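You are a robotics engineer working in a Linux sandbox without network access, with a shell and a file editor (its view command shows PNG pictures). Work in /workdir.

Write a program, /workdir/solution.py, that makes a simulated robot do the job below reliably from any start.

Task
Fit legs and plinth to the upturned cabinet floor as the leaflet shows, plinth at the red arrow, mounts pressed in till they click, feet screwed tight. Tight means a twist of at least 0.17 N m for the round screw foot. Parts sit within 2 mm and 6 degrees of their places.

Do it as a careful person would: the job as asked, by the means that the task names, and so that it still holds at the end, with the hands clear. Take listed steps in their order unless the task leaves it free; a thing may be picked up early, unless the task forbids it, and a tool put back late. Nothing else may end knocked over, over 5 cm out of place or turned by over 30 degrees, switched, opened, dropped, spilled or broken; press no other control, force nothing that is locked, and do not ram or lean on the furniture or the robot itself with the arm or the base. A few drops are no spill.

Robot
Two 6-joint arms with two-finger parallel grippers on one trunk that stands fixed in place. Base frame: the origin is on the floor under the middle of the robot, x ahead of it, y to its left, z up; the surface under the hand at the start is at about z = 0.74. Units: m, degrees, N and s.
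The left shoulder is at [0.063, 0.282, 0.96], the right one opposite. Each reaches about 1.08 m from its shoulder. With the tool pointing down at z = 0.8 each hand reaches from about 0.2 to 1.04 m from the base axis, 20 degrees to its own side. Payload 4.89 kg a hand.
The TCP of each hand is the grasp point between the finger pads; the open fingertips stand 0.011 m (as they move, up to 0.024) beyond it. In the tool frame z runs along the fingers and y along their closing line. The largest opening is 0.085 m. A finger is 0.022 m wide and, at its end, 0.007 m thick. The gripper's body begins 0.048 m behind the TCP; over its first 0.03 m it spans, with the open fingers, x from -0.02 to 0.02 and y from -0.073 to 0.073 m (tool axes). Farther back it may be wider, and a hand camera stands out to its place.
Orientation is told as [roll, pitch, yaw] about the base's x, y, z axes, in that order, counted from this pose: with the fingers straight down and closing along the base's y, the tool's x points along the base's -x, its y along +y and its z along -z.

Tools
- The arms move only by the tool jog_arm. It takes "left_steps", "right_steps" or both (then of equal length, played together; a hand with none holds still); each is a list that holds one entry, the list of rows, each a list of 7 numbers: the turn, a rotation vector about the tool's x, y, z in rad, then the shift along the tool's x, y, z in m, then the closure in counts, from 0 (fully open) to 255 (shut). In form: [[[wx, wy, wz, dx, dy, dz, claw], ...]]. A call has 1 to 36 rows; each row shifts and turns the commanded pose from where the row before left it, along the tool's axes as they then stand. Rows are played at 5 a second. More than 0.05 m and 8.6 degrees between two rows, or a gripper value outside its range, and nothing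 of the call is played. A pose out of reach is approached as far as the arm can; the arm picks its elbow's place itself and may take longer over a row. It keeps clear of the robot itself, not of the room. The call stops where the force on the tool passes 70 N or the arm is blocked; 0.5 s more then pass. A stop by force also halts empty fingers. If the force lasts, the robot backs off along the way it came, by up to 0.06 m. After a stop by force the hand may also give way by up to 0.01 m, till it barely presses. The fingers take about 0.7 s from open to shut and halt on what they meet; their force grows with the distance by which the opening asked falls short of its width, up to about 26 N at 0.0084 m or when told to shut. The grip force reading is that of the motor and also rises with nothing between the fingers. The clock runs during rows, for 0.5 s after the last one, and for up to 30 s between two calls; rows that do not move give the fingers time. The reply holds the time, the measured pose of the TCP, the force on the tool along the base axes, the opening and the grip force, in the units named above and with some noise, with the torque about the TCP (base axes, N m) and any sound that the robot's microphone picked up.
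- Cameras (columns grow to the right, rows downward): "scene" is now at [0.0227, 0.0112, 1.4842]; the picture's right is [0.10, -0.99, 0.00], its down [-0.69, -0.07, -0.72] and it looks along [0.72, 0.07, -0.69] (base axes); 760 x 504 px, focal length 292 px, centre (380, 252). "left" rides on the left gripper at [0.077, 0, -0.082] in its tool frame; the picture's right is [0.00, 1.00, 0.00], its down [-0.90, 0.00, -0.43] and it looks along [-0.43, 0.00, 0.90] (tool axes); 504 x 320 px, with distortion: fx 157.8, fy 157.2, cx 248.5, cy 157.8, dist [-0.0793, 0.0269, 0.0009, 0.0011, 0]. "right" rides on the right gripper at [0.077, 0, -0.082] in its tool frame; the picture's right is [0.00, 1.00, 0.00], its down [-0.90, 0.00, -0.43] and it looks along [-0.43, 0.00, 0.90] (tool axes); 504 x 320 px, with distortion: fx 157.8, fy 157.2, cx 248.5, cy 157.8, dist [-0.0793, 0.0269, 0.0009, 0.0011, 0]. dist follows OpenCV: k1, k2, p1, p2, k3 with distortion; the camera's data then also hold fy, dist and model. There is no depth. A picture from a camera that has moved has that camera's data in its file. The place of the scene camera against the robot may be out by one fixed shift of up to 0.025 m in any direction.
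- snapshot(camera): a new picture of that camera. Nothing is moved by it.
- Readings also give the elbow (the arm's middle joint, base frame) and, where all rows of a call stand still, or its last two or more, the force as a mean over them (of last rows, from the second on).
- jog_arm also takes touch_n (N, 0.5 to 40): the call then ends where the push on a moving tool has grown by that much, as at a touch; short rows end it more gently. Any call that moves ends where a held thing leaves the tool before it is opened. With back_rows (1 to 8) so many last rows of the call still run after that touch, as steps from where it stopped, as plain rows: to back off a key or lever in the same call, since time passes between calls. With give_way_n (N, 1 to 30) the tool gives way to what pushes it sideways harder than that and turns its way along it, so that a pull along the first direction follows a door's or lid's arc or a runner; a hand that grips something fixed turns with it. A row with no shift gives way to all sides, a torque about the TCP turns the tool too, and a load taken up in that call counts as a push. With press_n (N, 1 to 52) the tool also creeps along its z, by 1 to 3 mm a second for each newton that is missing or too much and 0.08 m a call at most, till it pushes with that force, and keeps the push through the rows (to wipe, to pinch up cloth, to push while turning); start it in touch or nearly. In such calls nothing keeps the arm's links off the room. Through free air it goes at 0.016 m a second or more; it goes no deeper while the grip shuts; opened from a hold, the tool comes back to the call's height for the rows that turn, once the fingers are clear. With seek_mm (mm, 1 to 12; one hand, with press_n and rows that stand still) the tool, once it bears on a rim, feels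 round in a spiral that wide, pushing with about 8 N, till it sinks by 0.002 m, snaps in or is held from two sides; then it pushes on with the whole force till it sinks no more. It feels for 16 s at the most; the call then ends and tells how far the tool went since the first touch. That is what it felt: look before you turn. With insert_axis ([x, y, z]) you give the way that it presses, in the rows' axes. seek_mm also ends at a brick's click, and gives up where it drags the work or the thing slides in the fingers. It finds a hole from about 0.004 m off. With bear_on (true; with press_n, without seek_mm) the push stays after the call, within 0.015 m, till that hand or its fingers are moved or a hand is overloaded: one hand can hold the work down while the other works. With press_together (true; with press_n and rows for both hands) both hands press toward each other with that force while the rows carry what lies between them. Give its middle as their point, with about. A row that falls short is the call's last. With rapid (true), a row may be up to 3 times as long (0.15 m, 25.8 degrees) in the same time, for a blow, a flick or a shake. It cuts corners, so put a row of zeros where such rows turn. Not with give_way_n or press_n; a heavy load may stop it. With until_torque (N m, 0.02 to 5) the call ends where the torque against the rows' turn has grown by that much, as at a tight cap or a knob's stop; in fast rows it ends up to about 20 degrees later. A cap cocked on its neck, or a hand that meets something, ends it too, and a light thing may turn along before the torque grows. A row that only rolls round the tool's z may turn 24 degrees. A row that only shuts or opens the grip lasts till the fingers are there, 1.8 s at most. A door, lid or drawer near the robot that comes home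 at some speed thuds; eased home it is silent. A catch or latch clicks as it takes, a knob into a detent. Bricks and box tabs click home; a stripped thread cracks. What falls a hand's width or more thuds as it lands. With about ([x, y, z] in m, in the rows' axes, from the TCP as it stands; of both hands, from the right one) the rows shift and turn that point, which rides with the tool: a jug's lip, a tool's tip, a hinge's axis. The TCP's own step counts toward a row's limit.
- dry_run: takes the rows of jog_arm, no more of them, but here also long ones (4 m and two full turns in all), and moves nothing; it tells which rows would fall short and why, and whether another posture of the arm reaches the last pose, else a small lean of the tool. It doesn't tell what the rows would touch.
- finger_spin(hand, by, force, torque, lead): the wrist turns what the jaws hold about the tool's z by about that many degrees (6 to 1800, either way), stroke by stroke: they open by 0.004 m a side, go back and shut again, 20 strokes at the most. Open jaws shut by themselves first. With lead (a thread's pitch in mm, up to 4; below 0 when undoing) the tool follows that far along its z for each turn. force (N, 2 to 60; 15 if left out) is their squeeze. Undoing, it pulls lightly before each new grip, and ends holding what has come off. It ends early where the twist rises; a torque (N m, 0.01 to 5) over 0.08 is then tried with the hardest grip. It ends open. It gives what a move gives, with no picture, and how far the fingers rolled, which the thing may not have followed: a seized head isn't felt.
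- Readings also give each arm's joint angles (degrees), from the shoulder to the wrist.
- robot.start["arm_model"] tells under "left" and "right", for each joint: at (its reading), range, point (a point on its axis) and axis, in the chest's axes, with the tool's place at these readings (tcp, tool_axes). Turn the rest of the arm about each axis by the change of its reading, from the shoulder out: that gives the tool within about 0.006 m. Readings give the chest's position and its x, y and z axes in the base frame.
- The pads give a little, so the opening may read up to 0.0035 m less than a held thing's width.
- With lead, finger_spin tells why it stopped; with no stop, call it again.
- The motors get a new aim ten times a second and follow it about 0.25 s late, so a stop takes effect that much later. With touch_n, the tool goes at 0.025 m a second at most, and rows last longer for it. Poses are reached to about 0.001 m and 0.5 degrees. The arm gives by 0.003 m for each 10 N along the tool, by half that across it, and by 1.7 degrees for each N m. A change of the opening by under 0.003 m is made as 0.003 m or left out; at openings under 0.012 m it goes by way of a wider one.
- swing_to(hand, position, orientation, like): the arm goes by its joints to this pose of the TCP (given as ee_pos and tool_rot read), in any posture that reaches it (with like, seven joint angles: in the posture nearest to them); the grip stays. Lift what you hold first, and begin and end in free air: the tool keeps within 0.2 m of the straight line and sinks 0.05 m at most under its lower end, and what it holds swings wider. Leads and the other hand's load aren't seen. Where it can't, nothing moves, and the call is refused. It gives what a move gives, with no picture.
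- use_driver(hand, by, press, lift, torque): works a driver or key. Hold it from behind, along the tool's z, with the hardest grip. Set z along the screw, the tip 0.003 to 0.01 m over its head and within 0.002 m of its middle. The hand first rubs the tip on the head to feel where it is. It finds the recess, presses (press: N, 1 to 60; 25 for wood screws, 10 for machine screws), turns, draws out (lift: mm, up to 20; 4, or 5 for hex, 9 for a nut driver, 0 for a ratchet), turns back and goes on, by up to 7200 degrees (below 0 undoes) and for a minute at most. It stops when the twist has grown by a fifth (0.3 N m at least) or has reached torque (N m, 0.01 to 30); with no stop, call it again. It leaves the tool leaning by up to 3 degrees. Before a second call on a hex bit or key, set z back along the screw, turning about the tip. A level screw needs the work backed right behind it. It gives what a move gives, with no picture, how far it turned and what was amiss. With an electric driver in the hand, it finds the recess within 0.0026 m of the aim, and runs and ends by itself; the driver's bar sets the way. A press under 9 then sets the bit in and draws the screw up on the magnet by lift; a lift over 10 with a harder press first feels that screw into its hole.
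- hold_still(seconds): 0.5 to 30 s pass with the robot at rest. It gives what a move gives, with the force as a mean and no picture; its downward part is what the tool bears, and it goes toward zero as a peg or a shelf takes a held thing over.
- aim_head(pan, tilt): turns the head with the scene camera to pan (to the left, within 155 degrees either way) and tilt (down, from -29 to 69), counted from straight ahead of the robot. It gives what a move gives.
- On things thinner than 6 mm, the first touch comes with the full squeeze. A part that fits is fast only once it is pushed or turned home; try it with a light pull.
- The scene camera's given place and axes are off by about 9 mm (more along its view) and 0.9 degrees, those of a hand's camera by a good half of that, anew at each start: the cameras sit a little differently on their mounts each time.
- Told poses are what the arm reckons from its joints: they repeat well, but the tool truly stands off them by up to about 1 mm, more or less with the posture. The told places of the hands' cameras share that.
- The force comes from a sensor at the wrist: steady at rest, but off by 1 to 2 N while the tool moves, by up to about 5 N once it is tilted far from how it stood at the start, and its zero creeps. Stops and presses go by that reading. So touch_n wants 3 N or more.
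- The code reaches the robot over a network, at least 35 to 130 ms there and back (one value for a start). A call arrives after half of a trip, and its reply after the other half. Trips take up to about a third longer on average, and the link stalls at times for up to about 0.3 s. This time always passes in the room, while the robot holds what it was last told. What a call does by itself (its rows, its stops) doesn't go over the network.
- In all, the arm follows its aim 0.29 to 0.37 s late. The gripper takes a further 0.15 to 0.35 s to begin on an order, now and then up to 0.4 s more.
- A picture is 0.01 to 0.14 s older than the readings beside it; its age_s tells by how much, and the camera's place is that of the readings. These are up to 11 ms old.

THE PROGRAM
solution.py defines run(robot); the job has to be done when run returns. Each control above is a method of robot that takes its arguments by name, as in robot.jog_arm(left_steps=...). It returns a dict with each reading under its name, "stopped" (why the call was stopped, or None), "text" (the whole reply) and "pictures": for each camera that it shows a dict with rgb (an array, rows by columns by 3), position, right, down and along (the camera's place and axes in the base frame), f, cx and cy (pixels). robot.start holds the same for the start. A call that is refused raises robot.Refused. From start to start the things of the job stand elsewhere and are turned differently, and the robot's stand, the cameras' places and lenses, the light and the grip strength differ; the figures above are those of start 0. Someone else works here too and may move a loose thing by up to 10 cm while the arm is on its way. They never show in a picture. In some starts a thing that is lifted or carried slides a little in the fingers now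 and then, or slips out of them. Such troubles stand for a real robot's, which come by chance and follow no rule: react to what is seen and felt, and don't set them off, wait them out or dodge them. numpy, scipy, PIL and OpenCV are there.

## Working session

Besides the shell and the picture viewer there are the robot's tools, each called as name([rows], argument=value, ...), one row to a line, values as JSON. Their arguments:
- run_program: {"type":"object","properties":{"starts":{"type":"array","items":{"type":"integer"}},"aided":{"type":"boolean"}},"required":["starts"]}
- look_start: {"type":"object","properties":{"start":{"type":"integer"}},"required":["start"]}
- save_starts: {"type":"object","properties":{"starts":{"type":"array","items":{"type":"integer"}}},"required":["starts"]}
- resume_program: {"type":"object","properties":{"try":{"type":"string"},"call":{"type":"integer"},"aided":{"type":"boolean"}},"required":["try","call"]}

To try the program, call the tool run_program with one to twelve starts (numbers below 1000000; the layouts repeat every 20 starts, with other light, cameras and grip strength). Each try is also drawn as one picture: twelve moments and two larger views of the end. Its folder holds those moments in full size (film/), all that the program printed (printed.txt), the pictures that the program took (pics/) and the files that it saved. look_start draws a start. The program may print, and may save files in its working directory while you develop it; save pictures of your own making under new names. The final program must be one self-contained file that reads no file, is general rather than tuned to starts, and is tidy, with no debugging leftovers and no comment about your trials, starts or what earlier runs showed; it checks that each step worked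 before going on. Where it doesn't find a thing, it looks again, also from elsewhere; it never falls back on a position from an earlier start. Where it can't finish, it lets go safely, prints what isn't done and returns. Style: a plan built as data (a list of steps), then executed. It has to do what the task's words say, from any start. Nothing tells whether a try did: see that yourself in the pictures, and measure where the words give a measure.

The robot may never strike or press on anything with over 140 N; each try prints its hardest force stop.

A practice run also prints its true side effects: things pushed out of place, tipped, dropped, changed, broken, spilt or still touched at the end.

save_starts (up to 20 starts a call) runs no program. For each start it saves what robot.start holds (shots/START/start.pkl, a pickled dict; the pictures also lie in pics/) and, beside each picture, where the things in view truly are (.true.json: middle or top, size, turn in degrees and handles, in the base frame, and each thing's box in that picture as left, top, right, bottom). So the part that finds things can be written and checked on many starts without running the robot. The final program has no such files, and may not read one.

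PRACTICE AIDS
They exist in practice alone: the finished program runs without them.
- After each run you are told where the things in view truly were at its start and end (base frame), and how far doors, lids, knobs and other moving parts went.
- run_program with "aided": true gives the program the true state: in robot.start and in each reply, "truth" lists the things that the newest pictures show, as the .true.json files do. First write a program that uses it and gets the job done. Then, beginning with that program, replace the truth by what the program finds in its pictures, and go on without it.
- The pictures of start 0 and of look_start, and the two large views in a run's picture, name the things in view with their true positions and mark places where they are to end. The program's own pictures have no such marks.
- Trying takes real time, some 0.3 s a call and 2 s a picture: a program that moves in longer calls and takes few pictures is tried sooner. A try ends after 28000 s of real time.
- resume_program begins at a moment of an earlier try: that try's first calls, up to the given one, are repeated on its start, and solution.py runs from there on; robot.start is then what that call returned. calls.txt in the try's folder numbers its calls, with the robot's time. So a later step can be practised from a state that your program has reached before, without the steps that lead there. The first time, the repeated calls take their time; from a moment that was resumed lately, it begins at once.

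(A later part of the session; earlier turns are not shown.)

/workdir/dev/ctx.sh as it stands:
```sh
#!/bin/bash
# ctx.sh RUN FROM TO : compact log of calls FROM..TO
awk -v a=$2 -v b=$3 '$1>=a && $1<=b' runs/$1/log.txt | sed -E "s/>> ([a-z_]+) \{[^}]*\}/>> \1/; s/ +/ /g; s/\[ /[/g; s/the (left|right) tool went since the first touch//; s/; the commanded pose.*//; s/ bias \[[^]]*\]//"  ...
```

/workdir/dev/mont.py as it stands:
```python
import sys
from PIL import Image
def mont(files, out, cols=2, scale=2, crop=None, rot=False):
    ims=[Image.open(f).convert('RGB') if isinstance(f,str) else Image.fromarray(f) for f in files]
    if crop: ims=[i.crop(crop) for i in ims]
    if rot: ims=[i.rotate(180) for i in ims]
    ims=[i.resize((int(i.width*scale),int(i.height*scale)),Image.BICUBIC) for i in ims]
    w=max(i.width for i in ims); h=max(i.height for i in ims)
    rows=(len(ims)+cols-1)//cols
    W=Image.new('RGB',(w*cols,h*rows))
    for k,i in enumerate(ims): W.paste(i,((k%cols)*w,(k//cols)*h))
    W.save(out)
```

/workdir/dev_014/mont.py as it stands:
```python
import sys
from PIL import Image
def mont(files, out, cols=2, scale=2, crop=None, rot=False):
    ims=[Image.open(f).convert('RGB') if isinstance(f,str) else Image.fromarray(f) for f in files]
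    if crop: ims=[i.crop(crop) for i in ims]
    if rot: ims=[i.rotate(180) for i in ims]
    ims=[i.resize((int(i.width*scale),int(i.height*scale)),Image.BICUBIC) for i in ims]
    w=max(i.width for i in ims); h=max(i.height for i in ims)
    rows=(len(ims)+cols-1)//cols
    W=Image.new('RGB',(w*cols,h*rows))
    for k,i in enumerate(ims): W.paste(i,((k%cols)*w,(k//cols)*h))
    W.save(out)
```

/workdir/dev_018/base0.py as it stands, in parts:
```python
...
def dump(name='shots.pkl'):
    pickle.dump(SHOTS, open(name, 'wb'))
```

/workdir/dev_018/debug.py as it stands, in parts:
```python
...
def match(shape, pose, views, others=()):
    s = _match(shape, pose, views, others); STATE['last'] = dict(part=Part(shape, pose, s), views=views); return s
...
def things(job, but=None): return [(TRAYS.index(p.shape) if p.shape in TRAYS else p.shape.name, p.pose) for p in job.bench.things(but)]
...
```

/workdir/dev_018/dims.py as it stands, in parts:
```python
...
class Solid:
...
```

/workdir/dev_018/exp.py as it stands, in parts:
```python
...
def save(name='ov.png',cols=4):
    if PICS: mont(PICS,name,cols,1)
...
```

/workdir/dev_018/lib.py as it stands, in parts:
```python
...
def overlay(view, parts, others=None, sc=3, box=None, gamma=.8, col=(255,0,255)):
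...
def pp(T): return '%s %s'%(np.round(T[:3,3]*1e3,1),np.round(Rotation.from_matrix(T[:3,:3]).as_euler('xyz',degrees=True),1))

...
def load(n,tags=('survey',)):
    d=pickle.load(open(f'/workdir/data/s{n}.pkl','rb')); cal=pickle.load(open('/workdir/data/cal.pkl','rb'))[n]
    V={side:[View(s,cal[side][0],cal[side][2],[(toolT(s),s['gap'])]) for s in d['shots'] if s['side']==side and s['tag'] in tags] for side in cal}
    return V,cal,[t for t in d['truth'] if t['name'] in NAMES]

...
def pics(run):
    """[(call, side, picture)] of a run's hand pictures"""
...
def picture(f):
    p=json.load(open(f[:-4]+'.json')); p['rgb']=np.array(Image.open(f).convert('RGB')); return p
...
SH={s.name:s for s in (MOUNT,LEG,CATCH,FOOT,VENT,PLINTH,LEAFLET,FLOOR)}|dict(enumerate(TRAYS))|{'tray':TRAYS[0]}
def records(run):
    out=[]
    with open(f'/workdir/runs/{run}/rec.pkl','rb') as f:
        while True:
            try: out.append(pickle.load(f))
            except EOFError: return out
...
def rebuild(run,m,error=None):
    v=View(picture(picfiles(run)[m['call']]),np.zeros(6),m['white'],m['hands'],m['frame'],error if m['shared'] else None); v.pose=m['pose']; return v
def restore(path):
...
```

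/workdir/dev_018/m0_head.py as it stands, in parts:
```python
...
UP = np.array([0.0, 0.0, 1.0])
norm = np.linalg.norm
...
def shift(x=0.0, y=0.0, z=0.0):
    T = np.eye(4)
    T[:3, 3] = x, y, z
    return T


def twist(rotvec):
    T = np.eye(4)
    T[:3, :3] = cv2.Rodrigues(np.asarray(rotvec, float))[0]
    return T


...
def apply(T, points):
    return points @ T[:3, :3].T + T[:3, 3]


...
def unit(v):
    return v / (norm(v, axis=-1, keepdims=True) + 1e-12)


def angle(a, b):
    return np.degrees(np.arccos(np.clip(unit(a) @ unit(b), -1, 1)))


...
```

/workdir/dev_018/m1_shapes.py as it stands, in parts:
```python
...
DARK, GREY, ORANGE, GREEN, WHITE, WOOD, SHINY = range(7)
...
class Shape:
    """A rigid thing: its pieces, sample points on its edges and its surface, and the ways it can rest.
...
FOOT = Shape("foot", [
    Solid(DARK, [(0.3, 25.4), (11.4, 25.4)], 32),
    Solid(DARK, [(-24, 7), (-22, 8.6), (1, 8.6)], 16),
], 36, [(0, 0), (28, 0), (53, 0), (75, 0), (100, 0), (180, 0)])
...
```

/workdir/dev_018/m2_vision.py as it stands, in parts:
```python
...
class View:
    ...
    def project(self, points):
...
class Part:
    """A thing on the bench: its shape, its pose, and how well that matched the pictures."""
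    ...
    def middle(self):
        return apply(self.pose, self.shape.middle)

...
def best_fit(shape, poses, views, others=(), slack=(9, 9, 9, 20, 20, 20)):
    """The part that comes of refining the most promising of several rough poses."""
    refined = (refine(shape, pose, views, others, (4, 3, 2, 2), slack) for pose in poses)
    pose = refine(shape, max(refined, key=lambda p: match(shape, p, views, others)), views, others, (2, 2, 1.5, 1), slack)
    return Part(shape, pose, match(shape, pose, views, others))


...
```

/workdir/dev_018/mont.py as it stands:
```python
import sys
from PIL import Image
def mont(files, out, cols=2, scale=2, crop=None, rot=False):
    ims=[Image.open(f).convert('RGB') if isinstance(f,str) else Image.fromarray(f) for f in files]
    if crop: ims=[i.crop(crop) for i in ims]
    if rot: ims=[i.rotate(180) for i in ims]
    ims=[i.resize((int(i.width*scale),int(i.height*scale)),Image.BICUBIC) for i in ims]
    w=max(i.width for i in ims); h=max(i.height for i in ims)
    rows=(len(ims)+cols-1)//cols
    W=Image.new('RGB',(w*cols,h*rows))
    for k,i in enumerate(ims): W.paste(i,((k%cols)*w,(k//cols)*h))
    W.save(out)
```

```bash
cd /workdir; sed -n 888,900p runs/018_start129/calls.txt | cut -c1-300; cat > /tmp/a.py <<'E'
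from lib import *
run='018_start129'
P=[(c,s,f) for c,s,f in pics(run) if 875<c<935]
print([(c,s) for c,s,f in P])
ims=[]
for c,s,f in P[:9]:
    im=picture(f)['rgb'][::-1,::-1].copy(); cv2.putText(im,'%d %s'%(c,s),(3,16),0,.55,(255,255,0),2); ims.append(im)
while len(ims)%3: ims.append(ims[0]*0)
Image.fromarray(np.vstack([np.hstack(ims[k:k+3]) for k in range(0,len(ims),3)])).save('/tmp/a.jpg',quality=88)
J=restore(run+'/state_0872')
for p in J.bench.things(): print(p.shape.name,pp(p.pose),np.array(p.bounds)*1e3)
E
cd dev; OMP_NUM_THREADS=1 PYTHONPATH=. python3 /tmp/a.py; grep -n "^9\b\|start 9\b" ../all.txt | head
```

```text
888 1428.0 s jog_arm
889 1428.9 s jog_arm
890 1429.8 s jog_arm
891 1430.7 s jog_arm
892 1433.6 s jog_arm
893 1435.5 s jog_arm
894 1438.0 s jog_arm
895 1443.1 s jog_arm
896 1444.2 s hold_still
897 1445.3 s hold_still
898 1446.8 s jog_arm
899 1452.3 s jog_arm
900 1453.4 s hold_still
154:== start 9 16Traceback (most recent call last):
  File "/tmp/a.py", line 1, in <module>
    from lib import *
  File "/workdir/dev/lib.py", line 5, in <module>
    exec(compile(open(_f).read(), _f, 'exec'), globals())
    ~~~~^^^^^^^^^^^^^^^^^^^^^^^^^^^^^^^^^^^^^^^^^^^^^^^^^
  File "/workdir/dev/m0_head.py", line 9, in <module>
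    import cv2
ModuleNotFoundError: No module named 'cv2'
```

View /tmp/a.jpg

```text
The path /tmp/a.jpg does not exist. Please provide a valid path.
```

```bash
cd /workdir/dev; echo $PYTHONPATH; cat > /workdir/dev/py <<'E'
#!/bin/bash
cd /workdir/dev; OMP_NUM_THREADS=1 PYTHONPATH=/workdir/dev:$PYTHONPATH exec python3 "$@"
E
chmod +x /workdir/dev/py; ./py /tmp/a.py; sed -n 154,171p ../all.txt | cut -c1-200
```

```text
[(878, 'right'), (881, 'right'), (885, 'right'), (904, 'left'), (908, 'left'), (913, 'left'), (916, 'left'), (919, 'left'), (925, 'right'), (927, 'left'), (930, 'left'), (933, 'left')]
floor [785.1 -28.4 760. ] [  0.   0. -90.] [[ 645.  -168.5  740. ]
 [ 925.2  111.7  760. ]]
leaflet [971.  -43.3 743.8] [0.1 0.3 4.2] [[ 955.7 -252.8  742.6]
 [1088.4  172.9 1016.3]]
tray [773.3 290.2 749.4] [ 0.2  0.1 -0. ] [[635.8 150.7 739.9]
 [910.8 429.8 772.7]]
tray [ 743.3 -337.7  749.4] [-0.1 -0.   3.6] [[ 597.1 -491.   740. ]
 [ 889.5 -184.5  772.8]]
plinth [ 840.9 -331.9  748.8] [  0.    0.  -86.5] [[ 824.5 -471.7  748.7]
 [ 864.7 -192.   846.6]]
vent [871.6 250.1 755.5] [-0.3 -0.1 90. ] [[860.4 185.2 749.4]
 [882.6 314.9 799.7]]
foot [805.1 452.4 760.1] [  51.3    2.  -177.7] [[779.2 429.3 739.7]
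 [830.4 477.2 787.1]]
foot [ 789.7 -457.5  773. ] [-3.7 -1.8 -2.4] [[ 764.  -482.9  748.6]
 [ 815.1 -431.4  786.3]]
foot [ 744.4 -363.6  773.9] [-1.1 -1.8 -1.4] [[ 718.7 -389.   749.6]
 [ 769.7 -338.   786.2]]
foot [807.1 306.5 771.4] [  11.1   -4.5 -103.2] [[780.1 281.3 746.4]
 [832.1 333.  787.8]]
mount [ 877.2 -126.3  761.2] [  0.   0. -90.] [[ 854.3 -154.1  749.4]
 [ 900.1  -98.5  786. ]]
mount [ 707.2 -126.4  761.2] [ 0.  0. 90.] [[ 684.3 -154.2  749.4]
 [ 730.1  -98.6  786. ]]
mount [707.1  69.6 761.2] [ 0.  0. 90.] [[684.1  41.8 749.4]
 [730.   97.4 786. ]]
mount [877.1  69.7 761.2] [ 0.  0. 90.] [[854.1  41.9 749.4]
 [900.   97.5 786. ]]
leg [ 877.2 -126.3  787.3] [0. 0. 0.] [[ 860.5 -143.   767.5]
 [ 893.9 -109.6  848.3]]
leg [ 707.2 -126.4  787.3] [-0.  0.  0.] [[ 690.5 -143.1  767.5]
 [ 723.9 -109.7  848.3]]
leg [877.1  69.7 787.3] [0. 0. 0.] [[860.3  53.  767.5]
 [893.8  86.4 848.3]]
leg [707.1  69.6 787.3] [ 0.  0. 90.] [[690.3  52.9 767.5]
 [723.8  86.3 848.3]]
catch [707.1  69.6 809.6] [  0.   0. -90.] [[667.6  50.3 809.6]
 [726.4  88.9 825.4]]
catch [ 707.2 -126.4  809.6] [  0.   0. -90.] [[ 667.8 -145.7  809.6]
 [ 726.5 -107.1  825.4]]
== start 9 16
  green plinth             [0.847, -0.332, 0.798] yaw -87.0 tilt 0 [0.749, 0.847]  
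  grey leg mount           [0.604, 0.329, 0.763] yaw -91.0 tilt 96 [0.738, 0.788]  
  grey leg mount           [0.622, 0.4, 0.758] yaw -88.0 tilt 0 [0.74, 0.777]  
  grey leg mount           [0.647, -0.355, 0.768] yaw -87.0 tilt 0 [0.75, 0.787]  
  grey leg mount           [0.653, -0.448, 0.768] yaw -87.0 tilt 0 [0.75, 0.787]  
  orange plinth catch      [0.639, -0.255, 0.757] yaw -87.0 tilt 0 [0.749, 0.765]  
  orange plinth catch      [0.675, 0.2, 0.757] yaw -90.0 tilt 0 [0.749, 0.765]  
  round screw foot         [0.746, -0.365, 0.768] yaw -87.0 tilt 0 [0.75, 0.786]  
  round screw foot         [0.807, 0.448, 0.757] yaw -30.0 tilt 52 [0.717, 0.796]  
  round screw foot         [0.808, 0.307, 0.767] yaw -7.0 tilt 3 [0.748, 0.787]  
  silver plinth vent       [0.873, 0.25, 0.774] yaw -90.0 tilt 0 [0.749, 0.799]  
  square black leg         [0.737, -0.219, 0.79] yaw -87.0 tilt 0 [0.75, 0.831]  
  square black leg         [0.775, 0.194, 0.79] yaw -90.0 tilt 0 [0.75, 0.831]  
  square black leg         [0.782, -0.294, 0.789] yaw 104.0 tilt 0 [0.749, 0.83]  
  square black leg         [1.003, 0.333, 0.757] yaw -10.0 tilt 90 [0.74, 0.774]  
  upturned cabinet floor   [0.786, -0.029, 0.75] yaw -90.0 tilt 0 [0.74, 0.76]  
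== start 10 16
```

View /tmp/a.jpg

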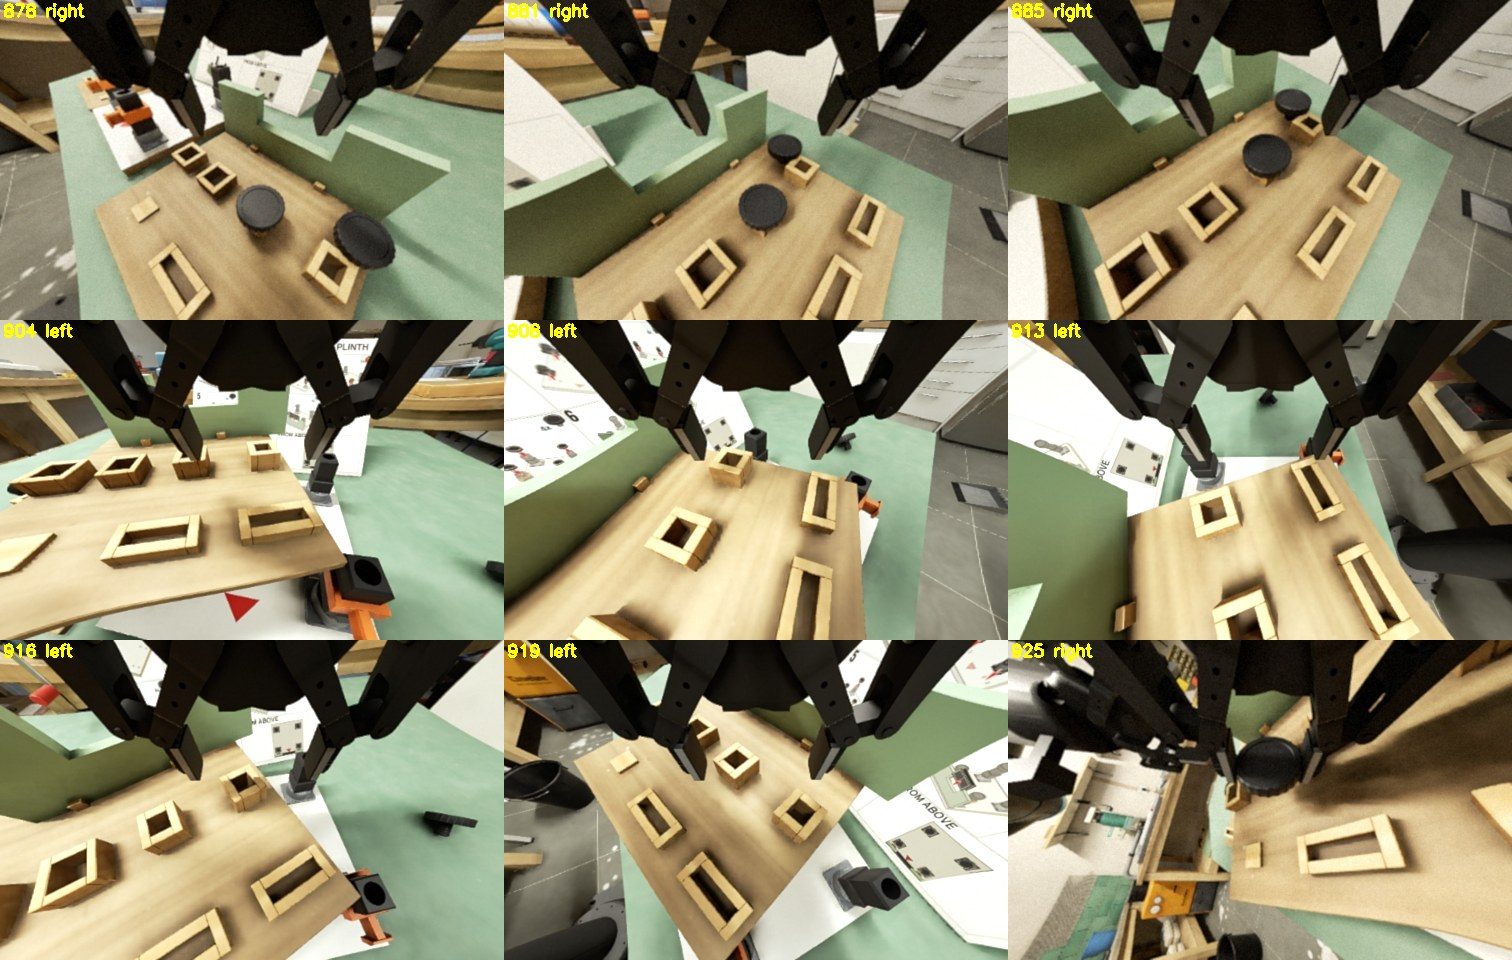

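```bash
cd /workdir; ls runs | tr '\n' ' '; echo; for r in runs/01[4-8]_*; do grep -A1 -E "FIT foot" $r/log.txt >/dev/null; done; cat > /tmp/a.py <<'E'
from lib import *
import glob
R=[]
for d in sorted(glob.glob('/workdir/runs/01[4-8]_*')):
    run=d.split('/')[-1]
    if not os.path.exists(d+'/rec.pkl'): continue
    for r in records(run):
        if r['kind']=='inspect':
            T=[t for t in r['truth'] if t['name'].endswith(r['shape'])]
            p=Part(SH[r['shape']],r['after'])
            t=min(T,key=lambda t: norm(p.middle-t['centre'])) if T else None
            if t is None or norm(p.middle-t['centre'])>.03: t=None
            R.append((run,r,t))
print(len(R))
pickle.dump(R,open('/workdir/data/insp.pkl','wb'))
for run,r,t in R:
    if r['shape']=='foot' and t: print(run,r['call'],'tilt %.1f'%angle(r['after'][:3,2],UP),t['tilt'],(Part(FOOT,r['after']).middle-t['centre'])*1e3,np.round(t['centre'],3)*1e3, np.degrees(r['after'][:2,2]))
print(t)
E
dev/py /tmp/a.py
```

```text
002_start1 003_start1 004_start1 005_start100 005_start101 005_start102 005_start103 006_start104 006_start105 006_start106 006_start107 006_start108 006_start109 006_start110 006_start111 006_start112 006_start113 006_start114 006_start115 007_start116 007_start117 007_start118 007_start119 008_start102 009_start106 010_start106 011_start106 012_start106 013_start101 013_start106 013_start107 013_start115 014_start101 014_start106 014_start107 014_start110 014_start112 014_start115 014_start118 014_start119 015_start106 016_start106 016_start107 016_start112 016_start119 017_start106 018_start120 018_start121 018_start122 018_start123 018_start124 018_start125 018_start128 018_start129 
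176
016_start107 454 tilt 3.9 0 [ 1.  -1.4  0.3] [ 726. -358.  768.] [3.8 1. ]
016_start119 434 tilt 3.1 0 [-1.8  1.3 -0. ] [831. 477. 767.] [3.1 0.1]
018_start120 706 tilt 4.9 2 [-0.  -1.   0.9] [804. 451. 767.] [ 3.6 -3.3]
018_start120 807 tilt 5.0 3 [ 0.8 -1.2  0.6] [830. 366. 767.] [ 3.3 -3.7]
018_start120 948 tilt 5.4 2 [ 1.1 -1.1  0. ] [ 862. -268.  767.] [5.1 1.7]
018_start121 727 tilt 9.2 3 [ 2.4  0.2 -1.7] [675. 458. 767.] [-8.6  3.3]
018_start121 826 tilt 4.2 0 [-0.5  1.1  0.6] [ 669. -262.  768.] [4. 1.]
018_start121 928 tilt 3.7 0 [-0.3  1.3  0.3] [704. 541. 758.] [ 3.5 -1. ]
018_start122 613 tilt 3.2 0 [0.6 0.5 0.5] [ 761. -370.  768.] [3.1 0.8]
018_start122 713 tilt 3.2 0 [0.3 1.2 1.1] [745. 445. 758.] [ 3.2 -0. ]
018_start122 934 tilt 3.1 0 [0.4 1.5 1.1] [861. 264. 767.] [ 2.8 -1.3]
018_start122 986 tilt 52.0 53 [1.3 1.2 0.5] [785. 244. 766.] [-43.8 -10.9]
018_start123 684 tilt 2.5 3 [ 0.2 -0.9  0.6] [ 832. -475.  767.] [ 1.8 -1.8]
018_start123 790 tilt 4.7 3 [ 0.6 -1.1  0.4] [840. 410. 767.] [3.4 3.2]
018_start123 895 tilt 5.4 2 [ 0.9 -0.8  0.6] [ 898. -383.  767.] [ 5.3 -0.8]
018_start123 1082 tilt 5.5 3 [-0.2 -1.3  0.5] [859. 262. 767.] [ 4.2 -3.5]
018_start124 784 tilt 3.1 0 [-1.2  0.5  0.4] [ 714. -370.  768.] [3.1 0.2]
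018_start124 883 tilt 3.2 0 [-1.3  0.4  0.3] [772. 397. 767.] [ 2.3 -2.2]
018_start124 1084 tilt 5.2 3 [-1.5  0.7  0.8] [754. 287. 767.] [ 4.8 -2. ]
018_start125 727 tilt 3.9 0 [-2.4 -0.3  0.7] [761. 241. 767.] [ 3.9 -0.3]
018_start125 829 tilt 4.5 0 [-3.  -0.6  1.3] [ 693. -252.  767.] [4.3 1.2]
018_start125 933 tilt 5.1 0 [-1.3 -0.9 -0.2] [682. 460. 767.] [-2.5  4.5]
018_start125 983 tilt 51.5 53 [-0.5 -0.6 -1.1] [700. 374. 766.] [-43.7  10. ]
018_start128 826 tilt 3.8 0 [-2.   0.1  1.2] [753. 448. 758.] [3.8 0.1]
018_start128 893 tilt 3.3 2 [-1.2 -0.2  0. ] [782. 351. 767.] [ 3.1 -1. ]
018_start128 998 tilt 5.4 2 [-2.1  0.5  1. ] [ 807. -363.  767.] [5.3 0.6]
018_start128 1576 tilt 3.4 180 [ -2.1  -0.  -22.8] [ 808. -102.  778.] [3.4 0.1]
018_start128 1739 tilt 3.2 180 [ -2.3   0.7 -22.4] [ 710. -328.  767.] [3.1 0.3]
018_start129 881 tilt 15.2 0 [ 1.  -2.5 -3.3] [ 746. -364.  768.] [-8.6 12.3]
018_start129 1038 tilt 17.0 0 [ 2.2 -1.1 -2.8] [ 908. -315.  758.] [-14.6   8.2]
018_start129 1315 tilt 5.2 3 [-2.9  0.3  0.5] [808. 307. 767.] [5.2 0.7]
018_start129 1493 tilt 35.6 53 [-2.3  2.1 -6.1] [718. 245. 766.] [ 29.8 -15.1]
018_start129 1542 tilt 51.3 53 [-2.6  0.9 -1. ] [718. 245. 766.] [ 41.2 -17.3]
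018_start129 1597 tilt 51.3 53 [-2.3  1.  -0.7] [718. 245. 766.] [ 41.3 -17.1]
018_start129 1657 tilt 53.3 53 [-2.1  0.3 -0.7] [722. 265. 766.] [ 30.6 -34.3]
018_start129 1706 tilt 51.2 52 [-1.8 -0.4 -0.5] [807. 448. 757.] [-3.2 44.5]
{'name': 'round screw foot', 'centre': [0.807, 0.448, 0.757], 'size': [0.051, 0.051, 0.036], 'yaw': -30.0, 'tilt': 52, 'foot_top_z': [0.717, 0.796]}
```

```bash
cd /workdir; cat > /tmp/a.py <<'E'
from lib import *
R=pickle.load(open('/workdir/data/insp.pkl','rb'))
ims=[]
for key in [('018_start129',881),('018_start122',613),('018_start125',933),('018_start128',1576)]:
    run,r,t=next(x for x in R if (x[0],x[1]['call'])==key)
    V=[rebuild(run,m) for m in r['views']]
    p=Part(FOOT,r['after'])
    row=[]
    for v in V:
        c=np.round(v.project(p.middle)); w=70
        row+= [overlay(v,[],(),5.4,(c[0]-w/2,c[1]-w/2,w,w),gamma=.55), overlay(v,[p],(),5.4,(c[0]-w/2,c[1]-w/2,w,w),gamma=.55)]
    ims.append(np.hstack(row))
Image.fromarray(np.vstack(ims)).save('/tmp/a.jpg',quality=90)
E
dev/py /tmp/a.py
```

```text
(no output)
```

View /tmp/a.jpg

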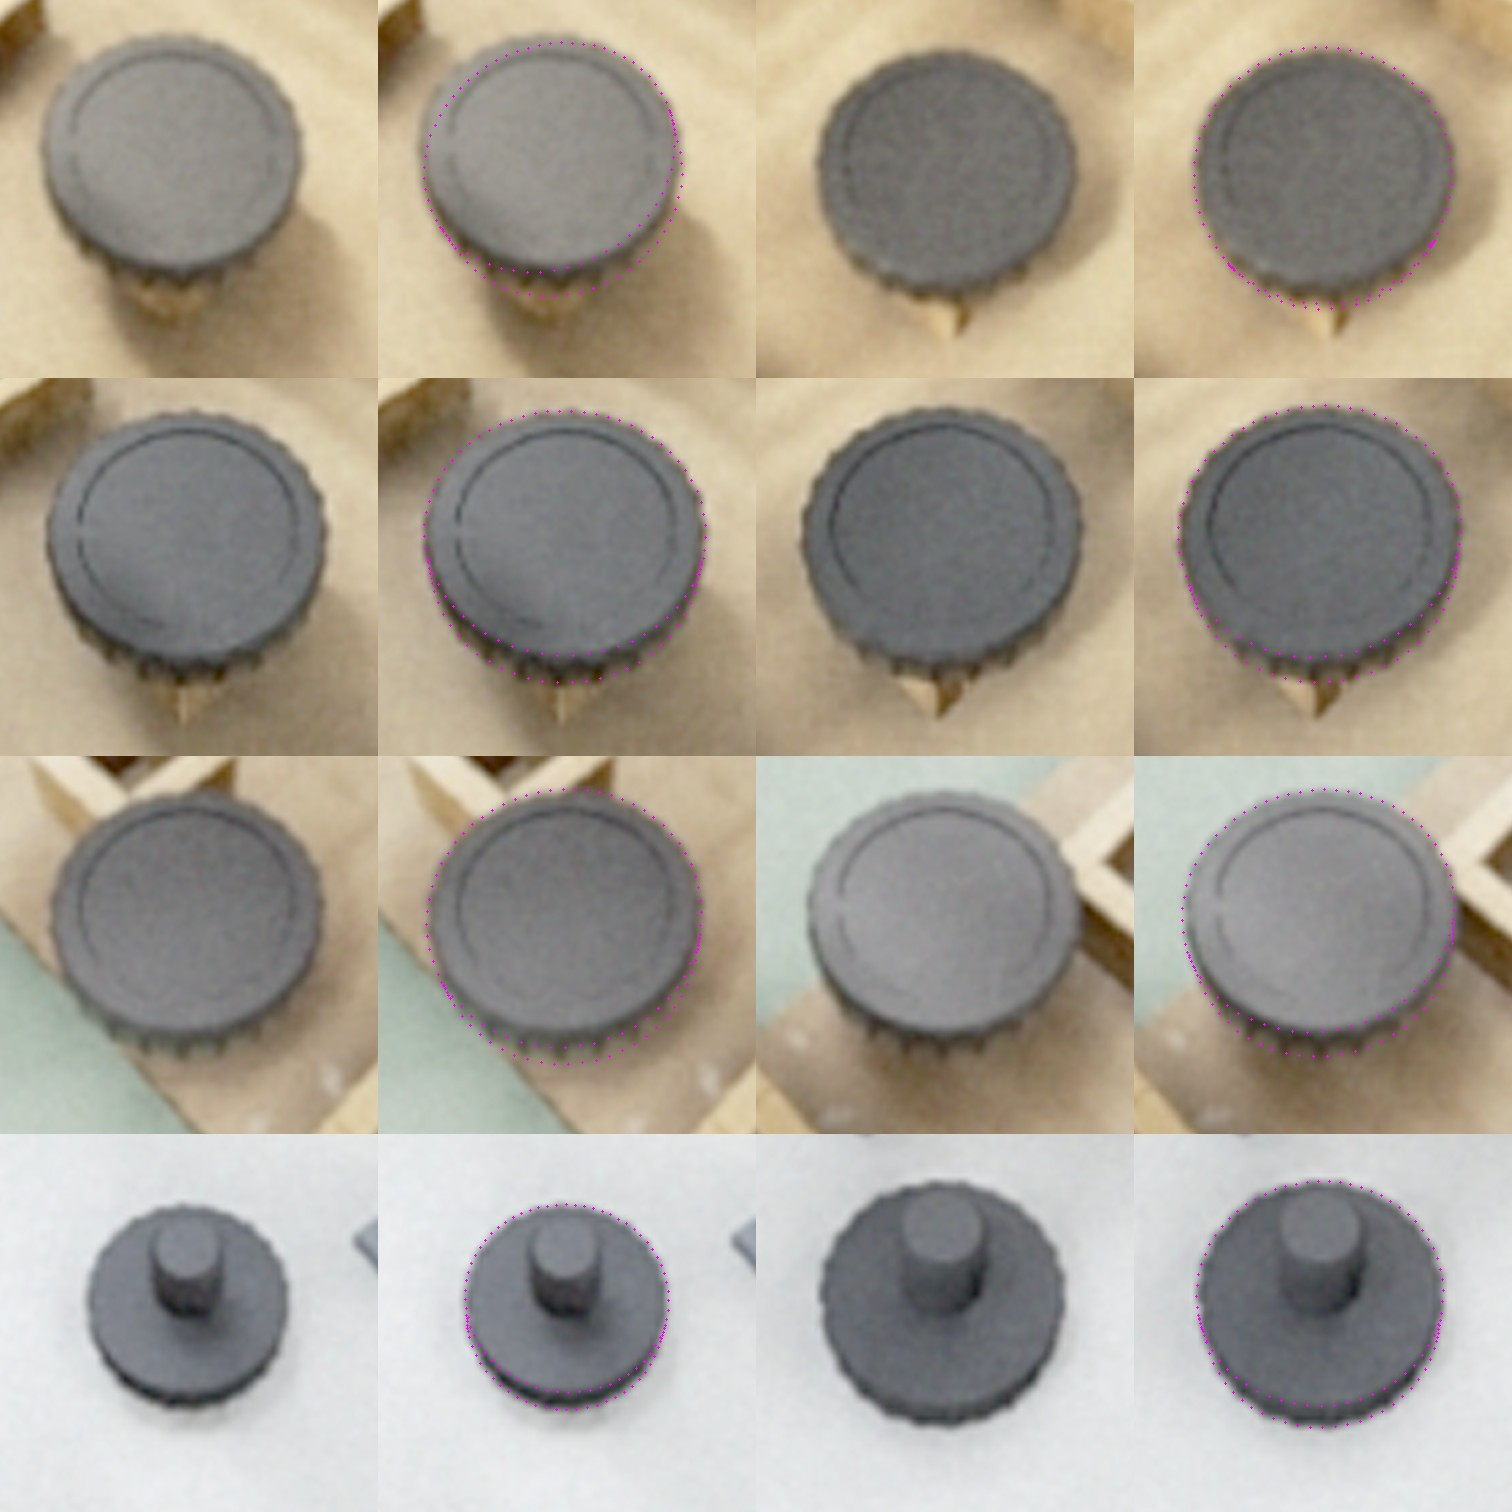

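```bash
cd /workdir; cat > /tmp/a.py <<'E'
from lib import *
import lib
R=[x for x in pickle.load(open('/workdir/data/insp.pkl','rb')) if x[1]['shape']=='foot' and x[2]]
D=[(run,r,t,[rebuild(run,m) for m in r['views']],[Part(SH[n],p) for n,p in r['things']]) for run,r,t in R]
def mk(rings,ring=None):
    S=[Solid(DARK,rings,32),Solid(DARK, [(-24, 7), (-22, 8.6), (1, 8.6)], 16)]
    if ring: S.append(Solid(DARK,[(10,ring),(11.4,ring)],32,hole=True))
    return Shape('foot',S,36,[(0, 0), (28, 0), (53, 0), (75, 0), (100, 0), (180, 0)])
for name,F in dict(old=mk([(0.3,25.4),(11.4,25.4)]),a=mk([(0.3,24),(11.4,25.4)]),b=mk([(0.3,23),(11.4,25.4)]),c=mk([(0.3,24),(11.4,25.2)],20.8),d=mk([(0.3,24),(11.4,25.2)],20.2),e=mk([(1.5,25),(11.4,25.2)],20.5),f=mk([(0.3,23),(11.4,25.2)],20.5)).items():
    out=[]
    for run,r,t,V,O in D:
        if t['tilt']>5 : continue
        p0=shift(*(np.array(t['centre'])-F.middle)); p0[:2,3]=Part(FOOT,r['after']).middle[:2]
        s=best_fit(F,[p0],V,O)
        out.append([*np.degrees(s.pose[:2,2]),angle(s.pose[:3,2],UP)-t['tilt'],(s.middle-t['centre'])[2]*1e3,s.score*100])
    out=np.array(out); print(name,len(out),'mean',out.mean(0),'sd',out.std(0),'max',np.abs(out).max(0))
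E
time dev/py /tmp/a.py
```

```text
old 27 mean [ 0.9  0.8  3.7  0.1 52.2] sd [4.6 2.6 2.5 0.7 6.6] max [ 9.7  7.  12.1  1.7 62.8]
a 27 mean [-1.   1.7  4.3 -0.2 52.6] sd [4.9 2.8 2.5 1.  5. ] max [ 8.5  6.7  9.2  4.  63.7]
b 27 mean [ 0.6  1.   3.4 -0.2 52. ] sd [4.1 2.4 1.9 0.9 5.7] max [ 9.   5.8  6.8  3.8 60.7]
c 27 mean [-6.2  2.5  7.4  0.2 45.2] sd [6.4 3.4 5.2 0.7 7.7] max [14.9  8.4 16.   1.7 55.5]
d 27 mean [-5.5  1.8  7.2  0.1 42.9] sd [7.5 3.2 5.5 1.4 6.6] max [16.8  8.3 17.1  3.2 53.6]
e 27 mean [-5.7  2.5  7.7  0.1 43.1] sd [7.8 3.9 6.3 1.4 7.8] max [17.1 10.  18.7  3.5 53.1]
f 27 mean [-5.7  1.3  7.2  0.1 44.2] sd [7.6 2.8 5.6 1.1 8.2] max [17.9  8.4 18.3  3.1 56.2]
real	0m9.538s
user	0m9.024s
sys	0m0.296s
```

```bash
cd /workdir; cat > /tmp/a.py <<'E'
from lib import *
R=[x for x in pickle.load(open('/workdir/data/insp.pkl','rb')) if x[2]]
def righted(shape,pose):
    up=pose[2,:3]
    k=np.abs(up).argmax(); a=pose[:3,k]*np.sign(up[k])
    m=apply(pose,shape.middle)
    return shift(*m)@twist(unit(np.cross(a,UP))*np.radians(angle(a,UP)))@shift(*-m)@pose, angle(a,UP)
for sh in ('foot','mount','leg','catch','plinth','vent'):
  print(sh)
  for run,r,t in R:
    if r['shape']!=sh: continue
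    V,O,S=[rebuild(run,m) for m in r['views']],[Part(SH[n],p) for n,p in r['things']],SH[sh]
    p,ang=righted(S,r['after'])
    tilt=angle(r['after'][:3,2],UP)
    if ang>25: 
        if abs(tilt-t['tilt'])>3: print('  far',run,r['call'],'%.1f'%tilt,t['tilt'])
        continue
    if ang<2 and abs(tilt-t['tilt'])<2: continue
    s=best_fit(S,[p],V,O,(9,9,9,.3,.3,20))
    print('  ',run,r['call'],'truth',t['tilt'],'free %.1f %.2f'%(tilt,match(S,r['after'],V,O)),(Part(S,r['after']).middle-t['centre'])*1e3,'level %.1f %.2f'%(angle(s.pose[:3,2],UP),s.score),(s.middle-t['centre'])*1e3)
E
time dev/py /tmp/a.py
```

```text
foot
   016_start107 454 truth 0 free 3.9 0.45 [ 1.  -1.4  0.3] level 0.1 0.39 [ 1.8 -1.2 -0.3]
   016_start119 434 truth 0 free 3.1 0.63 [-1.8  1.3 -0. ] level 0.2 0.57 [-1.2  1.3 -0.2]
   018_start120 706 truth 2 free 4.9 0.54 [-0.  -1.   0.9] level 0.1 0.50 [ 0.7 -1.4  0.2]
   018_start120 807 truth 3 free 5.0 0.57 [ 0.8 -1.2  0.6] level 0.1 0.48 [ 1.3 -1.6  0.2]
   018_start120 948 truth 2 free 5.4 0.58 [ 1.1 -1.1  0. ] level 0.1 0.50 [ 1.8 -1.1 -0.4]
   018_start121 727 truth 3 free 9.2 0.57 [ 2.4  0.2 -1.7] level 0.1 0.48 [ 0.6  0.6 -0.3]
   018_start121 826 truth 0 free 4.2 0.58 [-0.5  1.1  0.6] level 0.0 0.52 [ 0.2  1.2 -0.1]
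   018_start121 928 truth 0 free 3.7 0.60 [-0.3  1.3  0.3] level 0.2 0.51 [ 0.3  1.1 -0. ]
   018_start122 613 truth 0 free 3.2 0.55 [0.6 0.5 0.5] level 0.1 0.50 [1.1 0.6 0.1]
   018_start122 713 truth 0 free 3.2 0.60 [0.3 1.2 1.1] level 0.2 0.55 [1.  1.2 0.8]
   018_start122 934 truth 0 free 3.1 0.48 [0.4 1.5 1.1] level 0.0 0.44 [0.8 1.3 0.6]
   018_start123 684 truth 3 free 2.5 0.55 [ 0.2 -0.9  0.6] level 0.1 0.52 [ 0.5 -1.2  0.5]
   018_start123 790 truth 3 free 4.7 0.55 [ 0.6 -1.1  0.4] level 0.1 0.46 [ 1.1 -0.7 -0.2]
   018_start123 895 truth 2 free 5.4 0.59 [ 0.9 -0.8  0.6] level 0.1 0.50 [ 1.3 -0.6  0.6]
   018_start123 1082 truth 3 free 5.5 0.50 [-0.2 -1.3  0.5] level 0.1 0.41 [ 0.5 -1.9  0.2]
   018_start124 784 truth 0 free 3.1 0.61 [-1.2  0.5  0.4] level 0.1 0.54 [-0.7  0.5  0.1]
   018_start124 883 truth 0 free 3.2 0.55 [-1.3  0.4  0.3] level 0.1 0.49 [-0.9  0.1 -0.1]
   018_start124 1084 truth 3 free 5.2 0.54 [-1.5  0.7  0.8] level 0.1 0.48 [-0.7  0.4  0.1]
   018_start125 727 truth 0 free 3.9 0.50 [-2.4 -0.3  0.7] level 0.2 0.40 [-1.6 -0.3 -0.1]
   018_start125 829 truth 0 free 4.5 0.42 [-3.  -0.6  1.3] level 0.1 0.34 [-2.2 -0.3  0.8]
   018_start125 933 truth 0 free 5.1 0.47 [-1.3 -0.9 -0.2] level 0.1 0.42 [-1.8 -0.2  0.3]
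   018_start128 826 truth 0 free 3.8 0.60 [-2.   0.1  1.2] level 0.2 0.53 [-1.3  0.2  0.9]
   018_start128 893 truth 2 free 3.3 0.55 [-1.2 -0.2  0. ] level 0.1 0.50 [-0.5 -0.3 -0.7]
   018_start128 998 truth 2 free 5.4 0.56 [-2.1  0.5  1. ] level 0.1 0.44 [-1.3  0.5  0.5]
   018_start128 1576 truth 180 free 3.4 0.75 [ -2.1  -0.  -22.8] level 0.1 0.68 [ -1.4  -0.  -23.1]
   018_start128 1739 truth 180 free 3.2 0.66 [ -2.3   0.7 -22.4] level 0.2 0.61 [ -1.3   0.9 -23. ]
   018_start129 881 truth 0 free 15.2 0.42 [ 1.  -2.5 -3.3] level 0.1 0.44 [-1.6  0.7 -0. ]
   018_start129 1038 truth 0 free 17.0 0.45 [ 2.2 -1.1 -2.8] level 0.1 0.42 [-1.5  0.8 -0.4]
   018_start129 1315 truth 3 free 5.2 0.52 [-2.9  0.3  0.5] level 0.1 0.42 [-1.9  0.4 -0.3]
  far 018_start129 1493 35.6 53
mountTraceback (most recent call last):
  File "/tmp/a.py", line 12, in <module>
    V,O,S=[rebuild(run,m) for m in r['views']],[Part(SH[n],p) for n,p in r['things']],SH[sh]
           ~~~~~~~^^^^^^^
  File "/workdir/dev/lib.py", line 59, in rebuild
    v=View(picture(picfiles(run)[m['call']]),np.zeros(6),m['white'],m['hands'],m['frame'],error if m['shared'] else None); v.pose=m['pose']; return v
                   ~~~~~~~~~~~~~^^^^^^^^^^^
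KeyError: 75

real	0m4.077s
user	0m3.868s
sys	0m0.149s
```

```bash
cd /workdir; cat > /tmp/a.py <<'E'
from lib import *
ims=[]
for run in ('018_start122','018_start124','018_start120'):
    r=[r for r in records(run) if r['kind']=='gauge' and r['shape']=='foot'][1]
    e=np.zeros(3); V=[rebuild(run,m,e) for m in r['views']]
    p=best_fit(FOOT,[r['grip']],V,(),(6,2,6,4,12,8))
    row=[]
    for v in V[2:3]+V[1:2]:
        c=np.round(v.project(p.middle)); w=64
        row+= [overlay(v,[],(),6,(c[0]-w/2,c[1]-w/2,w,w),gamma=.5), overlay(v,[p],(),6,(c[0]-w/2,c[1]-w/2,w,w),gamma=.5)]
    ims.append(np.hstack(row))
Image.fromarray(np.vstack(ims)).save('/tmp/a.jpg',quality=90)
E
dev/py /tmp/a.py
```

```text
(no output)
```

View /tmp/a.jpg

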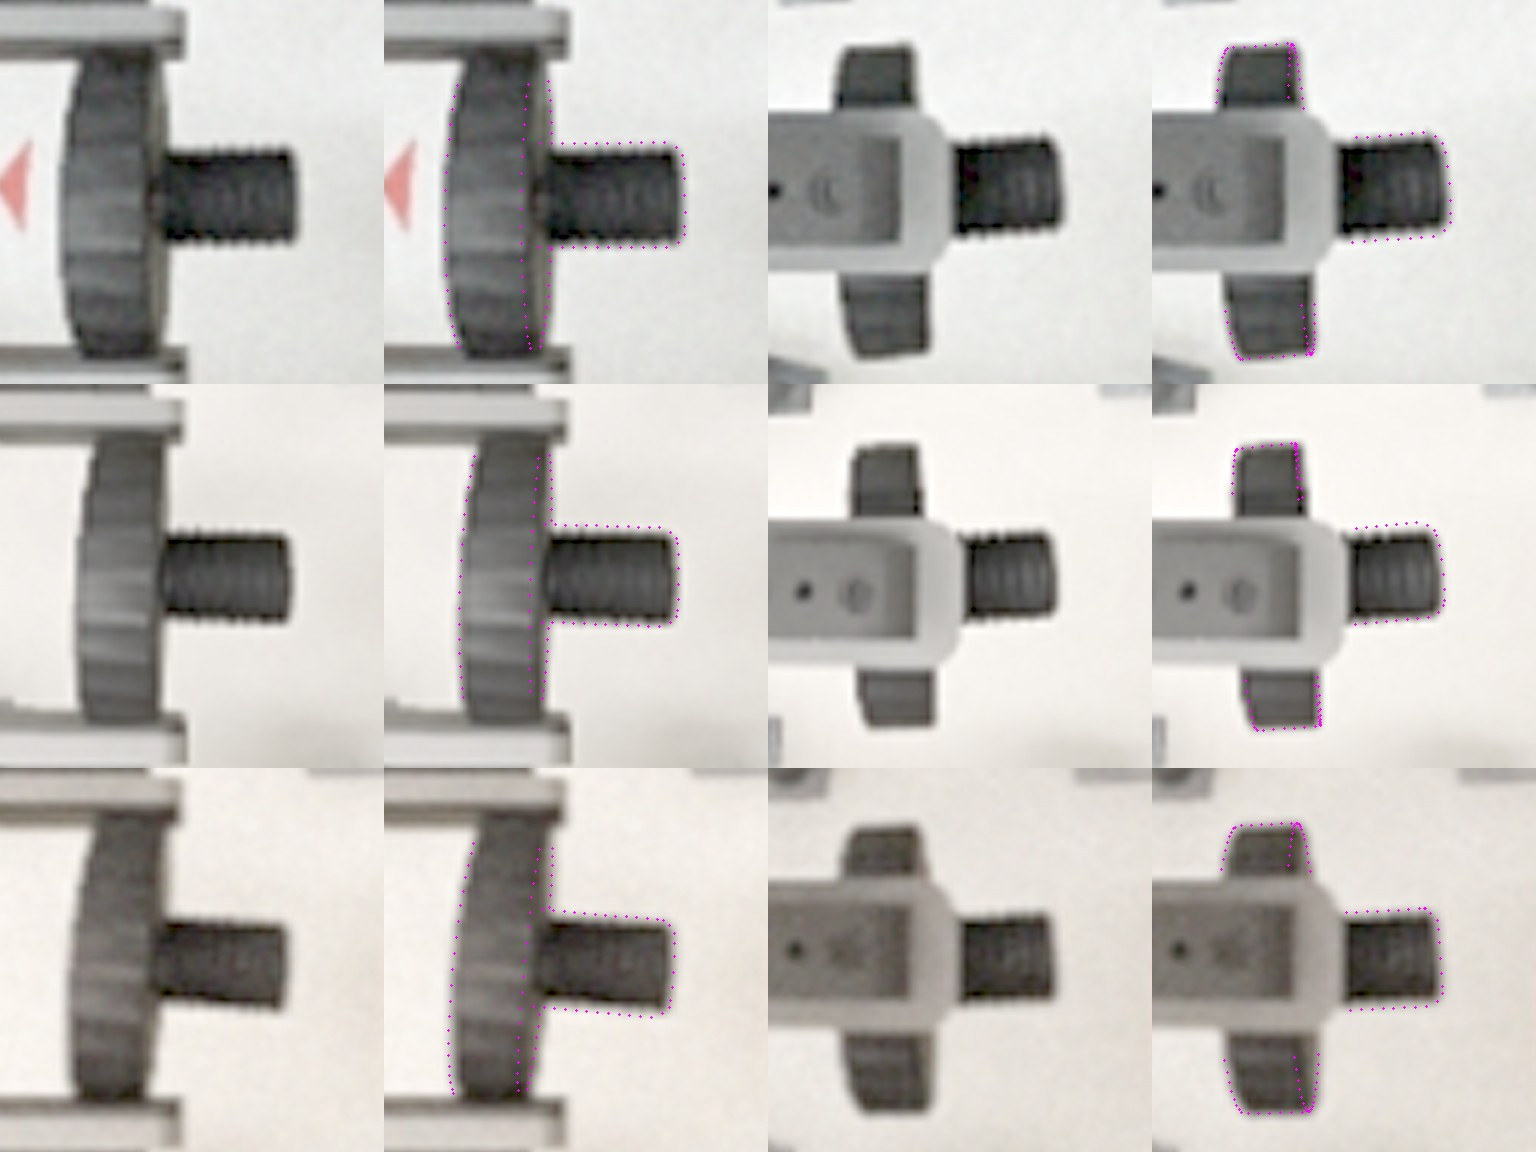

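```bash
cd /workdir; sed -i "s/if x\[2\]\]/if x[2] and x[0].startswith('018')]/; s/for sh in ('foot',/for sh in (/" /tmp/a.py; time dev/py /tmp/a.py
```

```text
real	0m1.585s
user	0m1.498s
sys	0m0.071s
```

```bash
cd /workdir; for s in 120 121 122 123 124 125; do echo == $s; grep -E '!!|follow False' runs/018_start$s/log.txt | cut -c1-170; done; dev/ctx.sh 018_start129 226 330 240
```

```text
== 120
== 121
1065 1844.8      follow False 1 0.30 [0. 0. 0.] [0. 0. 0.]
1065 1844.8      !! sight_seat the floor is no longer where it was
1105 1913.0      follow False 1 0.33 [0. 0. 0.] [0. 0. 0.]
== 122
 940 1690.9      !! fetch the foot is no longer where it was
1106 2027.8    !! fit a mount has sprung out
1261 2260.4      follow False 1 0.33 [0. 0. 0.] [ 0.  0. -0.]
1261 2260.4      !! sight_seat the floor is no longer where it was
1302 2334.8      follow False 1 0.36 [0. 0. 0.] [0. 0. 0.]
== 123
 306  515.1      follow False 1 0.34 [0. 0. 0.] [0. 0. 0.]
 306  515.1      !! sight_seat the floor is no longer where it was
 355  599.0      follow False 1 0.34 [0. 0. 0.] [ 0.  0. -0.]
== 124
 454  750.9          !! travel the leg slipped out of the fingers
 535  873.9          !! travel the leg slipped out of the fingers
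1224 2074.4      !! insert the arm did not get to its place
== 125
 221  371.8      !! insert the mount does not go in
 324  553.5      !! insert the mount does not go in
 939 1584.2      !! fetch the foot is no longer where it was
 226 383.2 FIT mount 1 setbacks 0
 226 383.2 SURVEY
 307 484.7 update [('plinth', 0.68, 845, -331), ('vent', 0.36, 871, 250), ('foot', 0.53, 805, 447), ('leg', 0.51, 773, 194), ('leg', 0.5, 1001, 333), ('catch', 0.49, 637, -254), ('leg', 0.46, 736, -217), ('foot', 0.45, 789, -457), ('leg', 0
 307 484.7 choose right [609.6 330. 762.8] [96.2 -0.8 -89.7] 0.47 (-98, 92, 1.2)
 312 499.6 >> jog_arm ['right hand out of reach, approached as far as the arm can: row 13 (row 13: the arm would meet the other arm; short by 0.004 m and 7.0 degrees)']
 314 501.9 >> jog_arm ['right hand out of reach, approached as far as the arm can: row 1 (row 1: the arm would meet the other arm; short by 0.003 m and 5.0 degrees)']
 316 503.9 >> jog_arm ['right hand out of reach, approached as far as the arm can: row 1 (row 1: the arm would meet the other arm; short by 0.003 m and 5.0 degrees)']
 318 505.8 >> jog_arm ['right hand out of reach, approached as far as the arm can: row 1 (row 1: the arm would meet the other arm; short by 0.003 m and 5.0 degrees)']
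 320 507.8 >> jog_arm ['right hand out of reach, approached as far as the arm can: row 1 (row 1: the arm would meet the other arm; short by 0.003 m and 5.0 degrees)']
 320 507.8 !! travel the arm did not get to its place
 320 507.8 RECOVER
```

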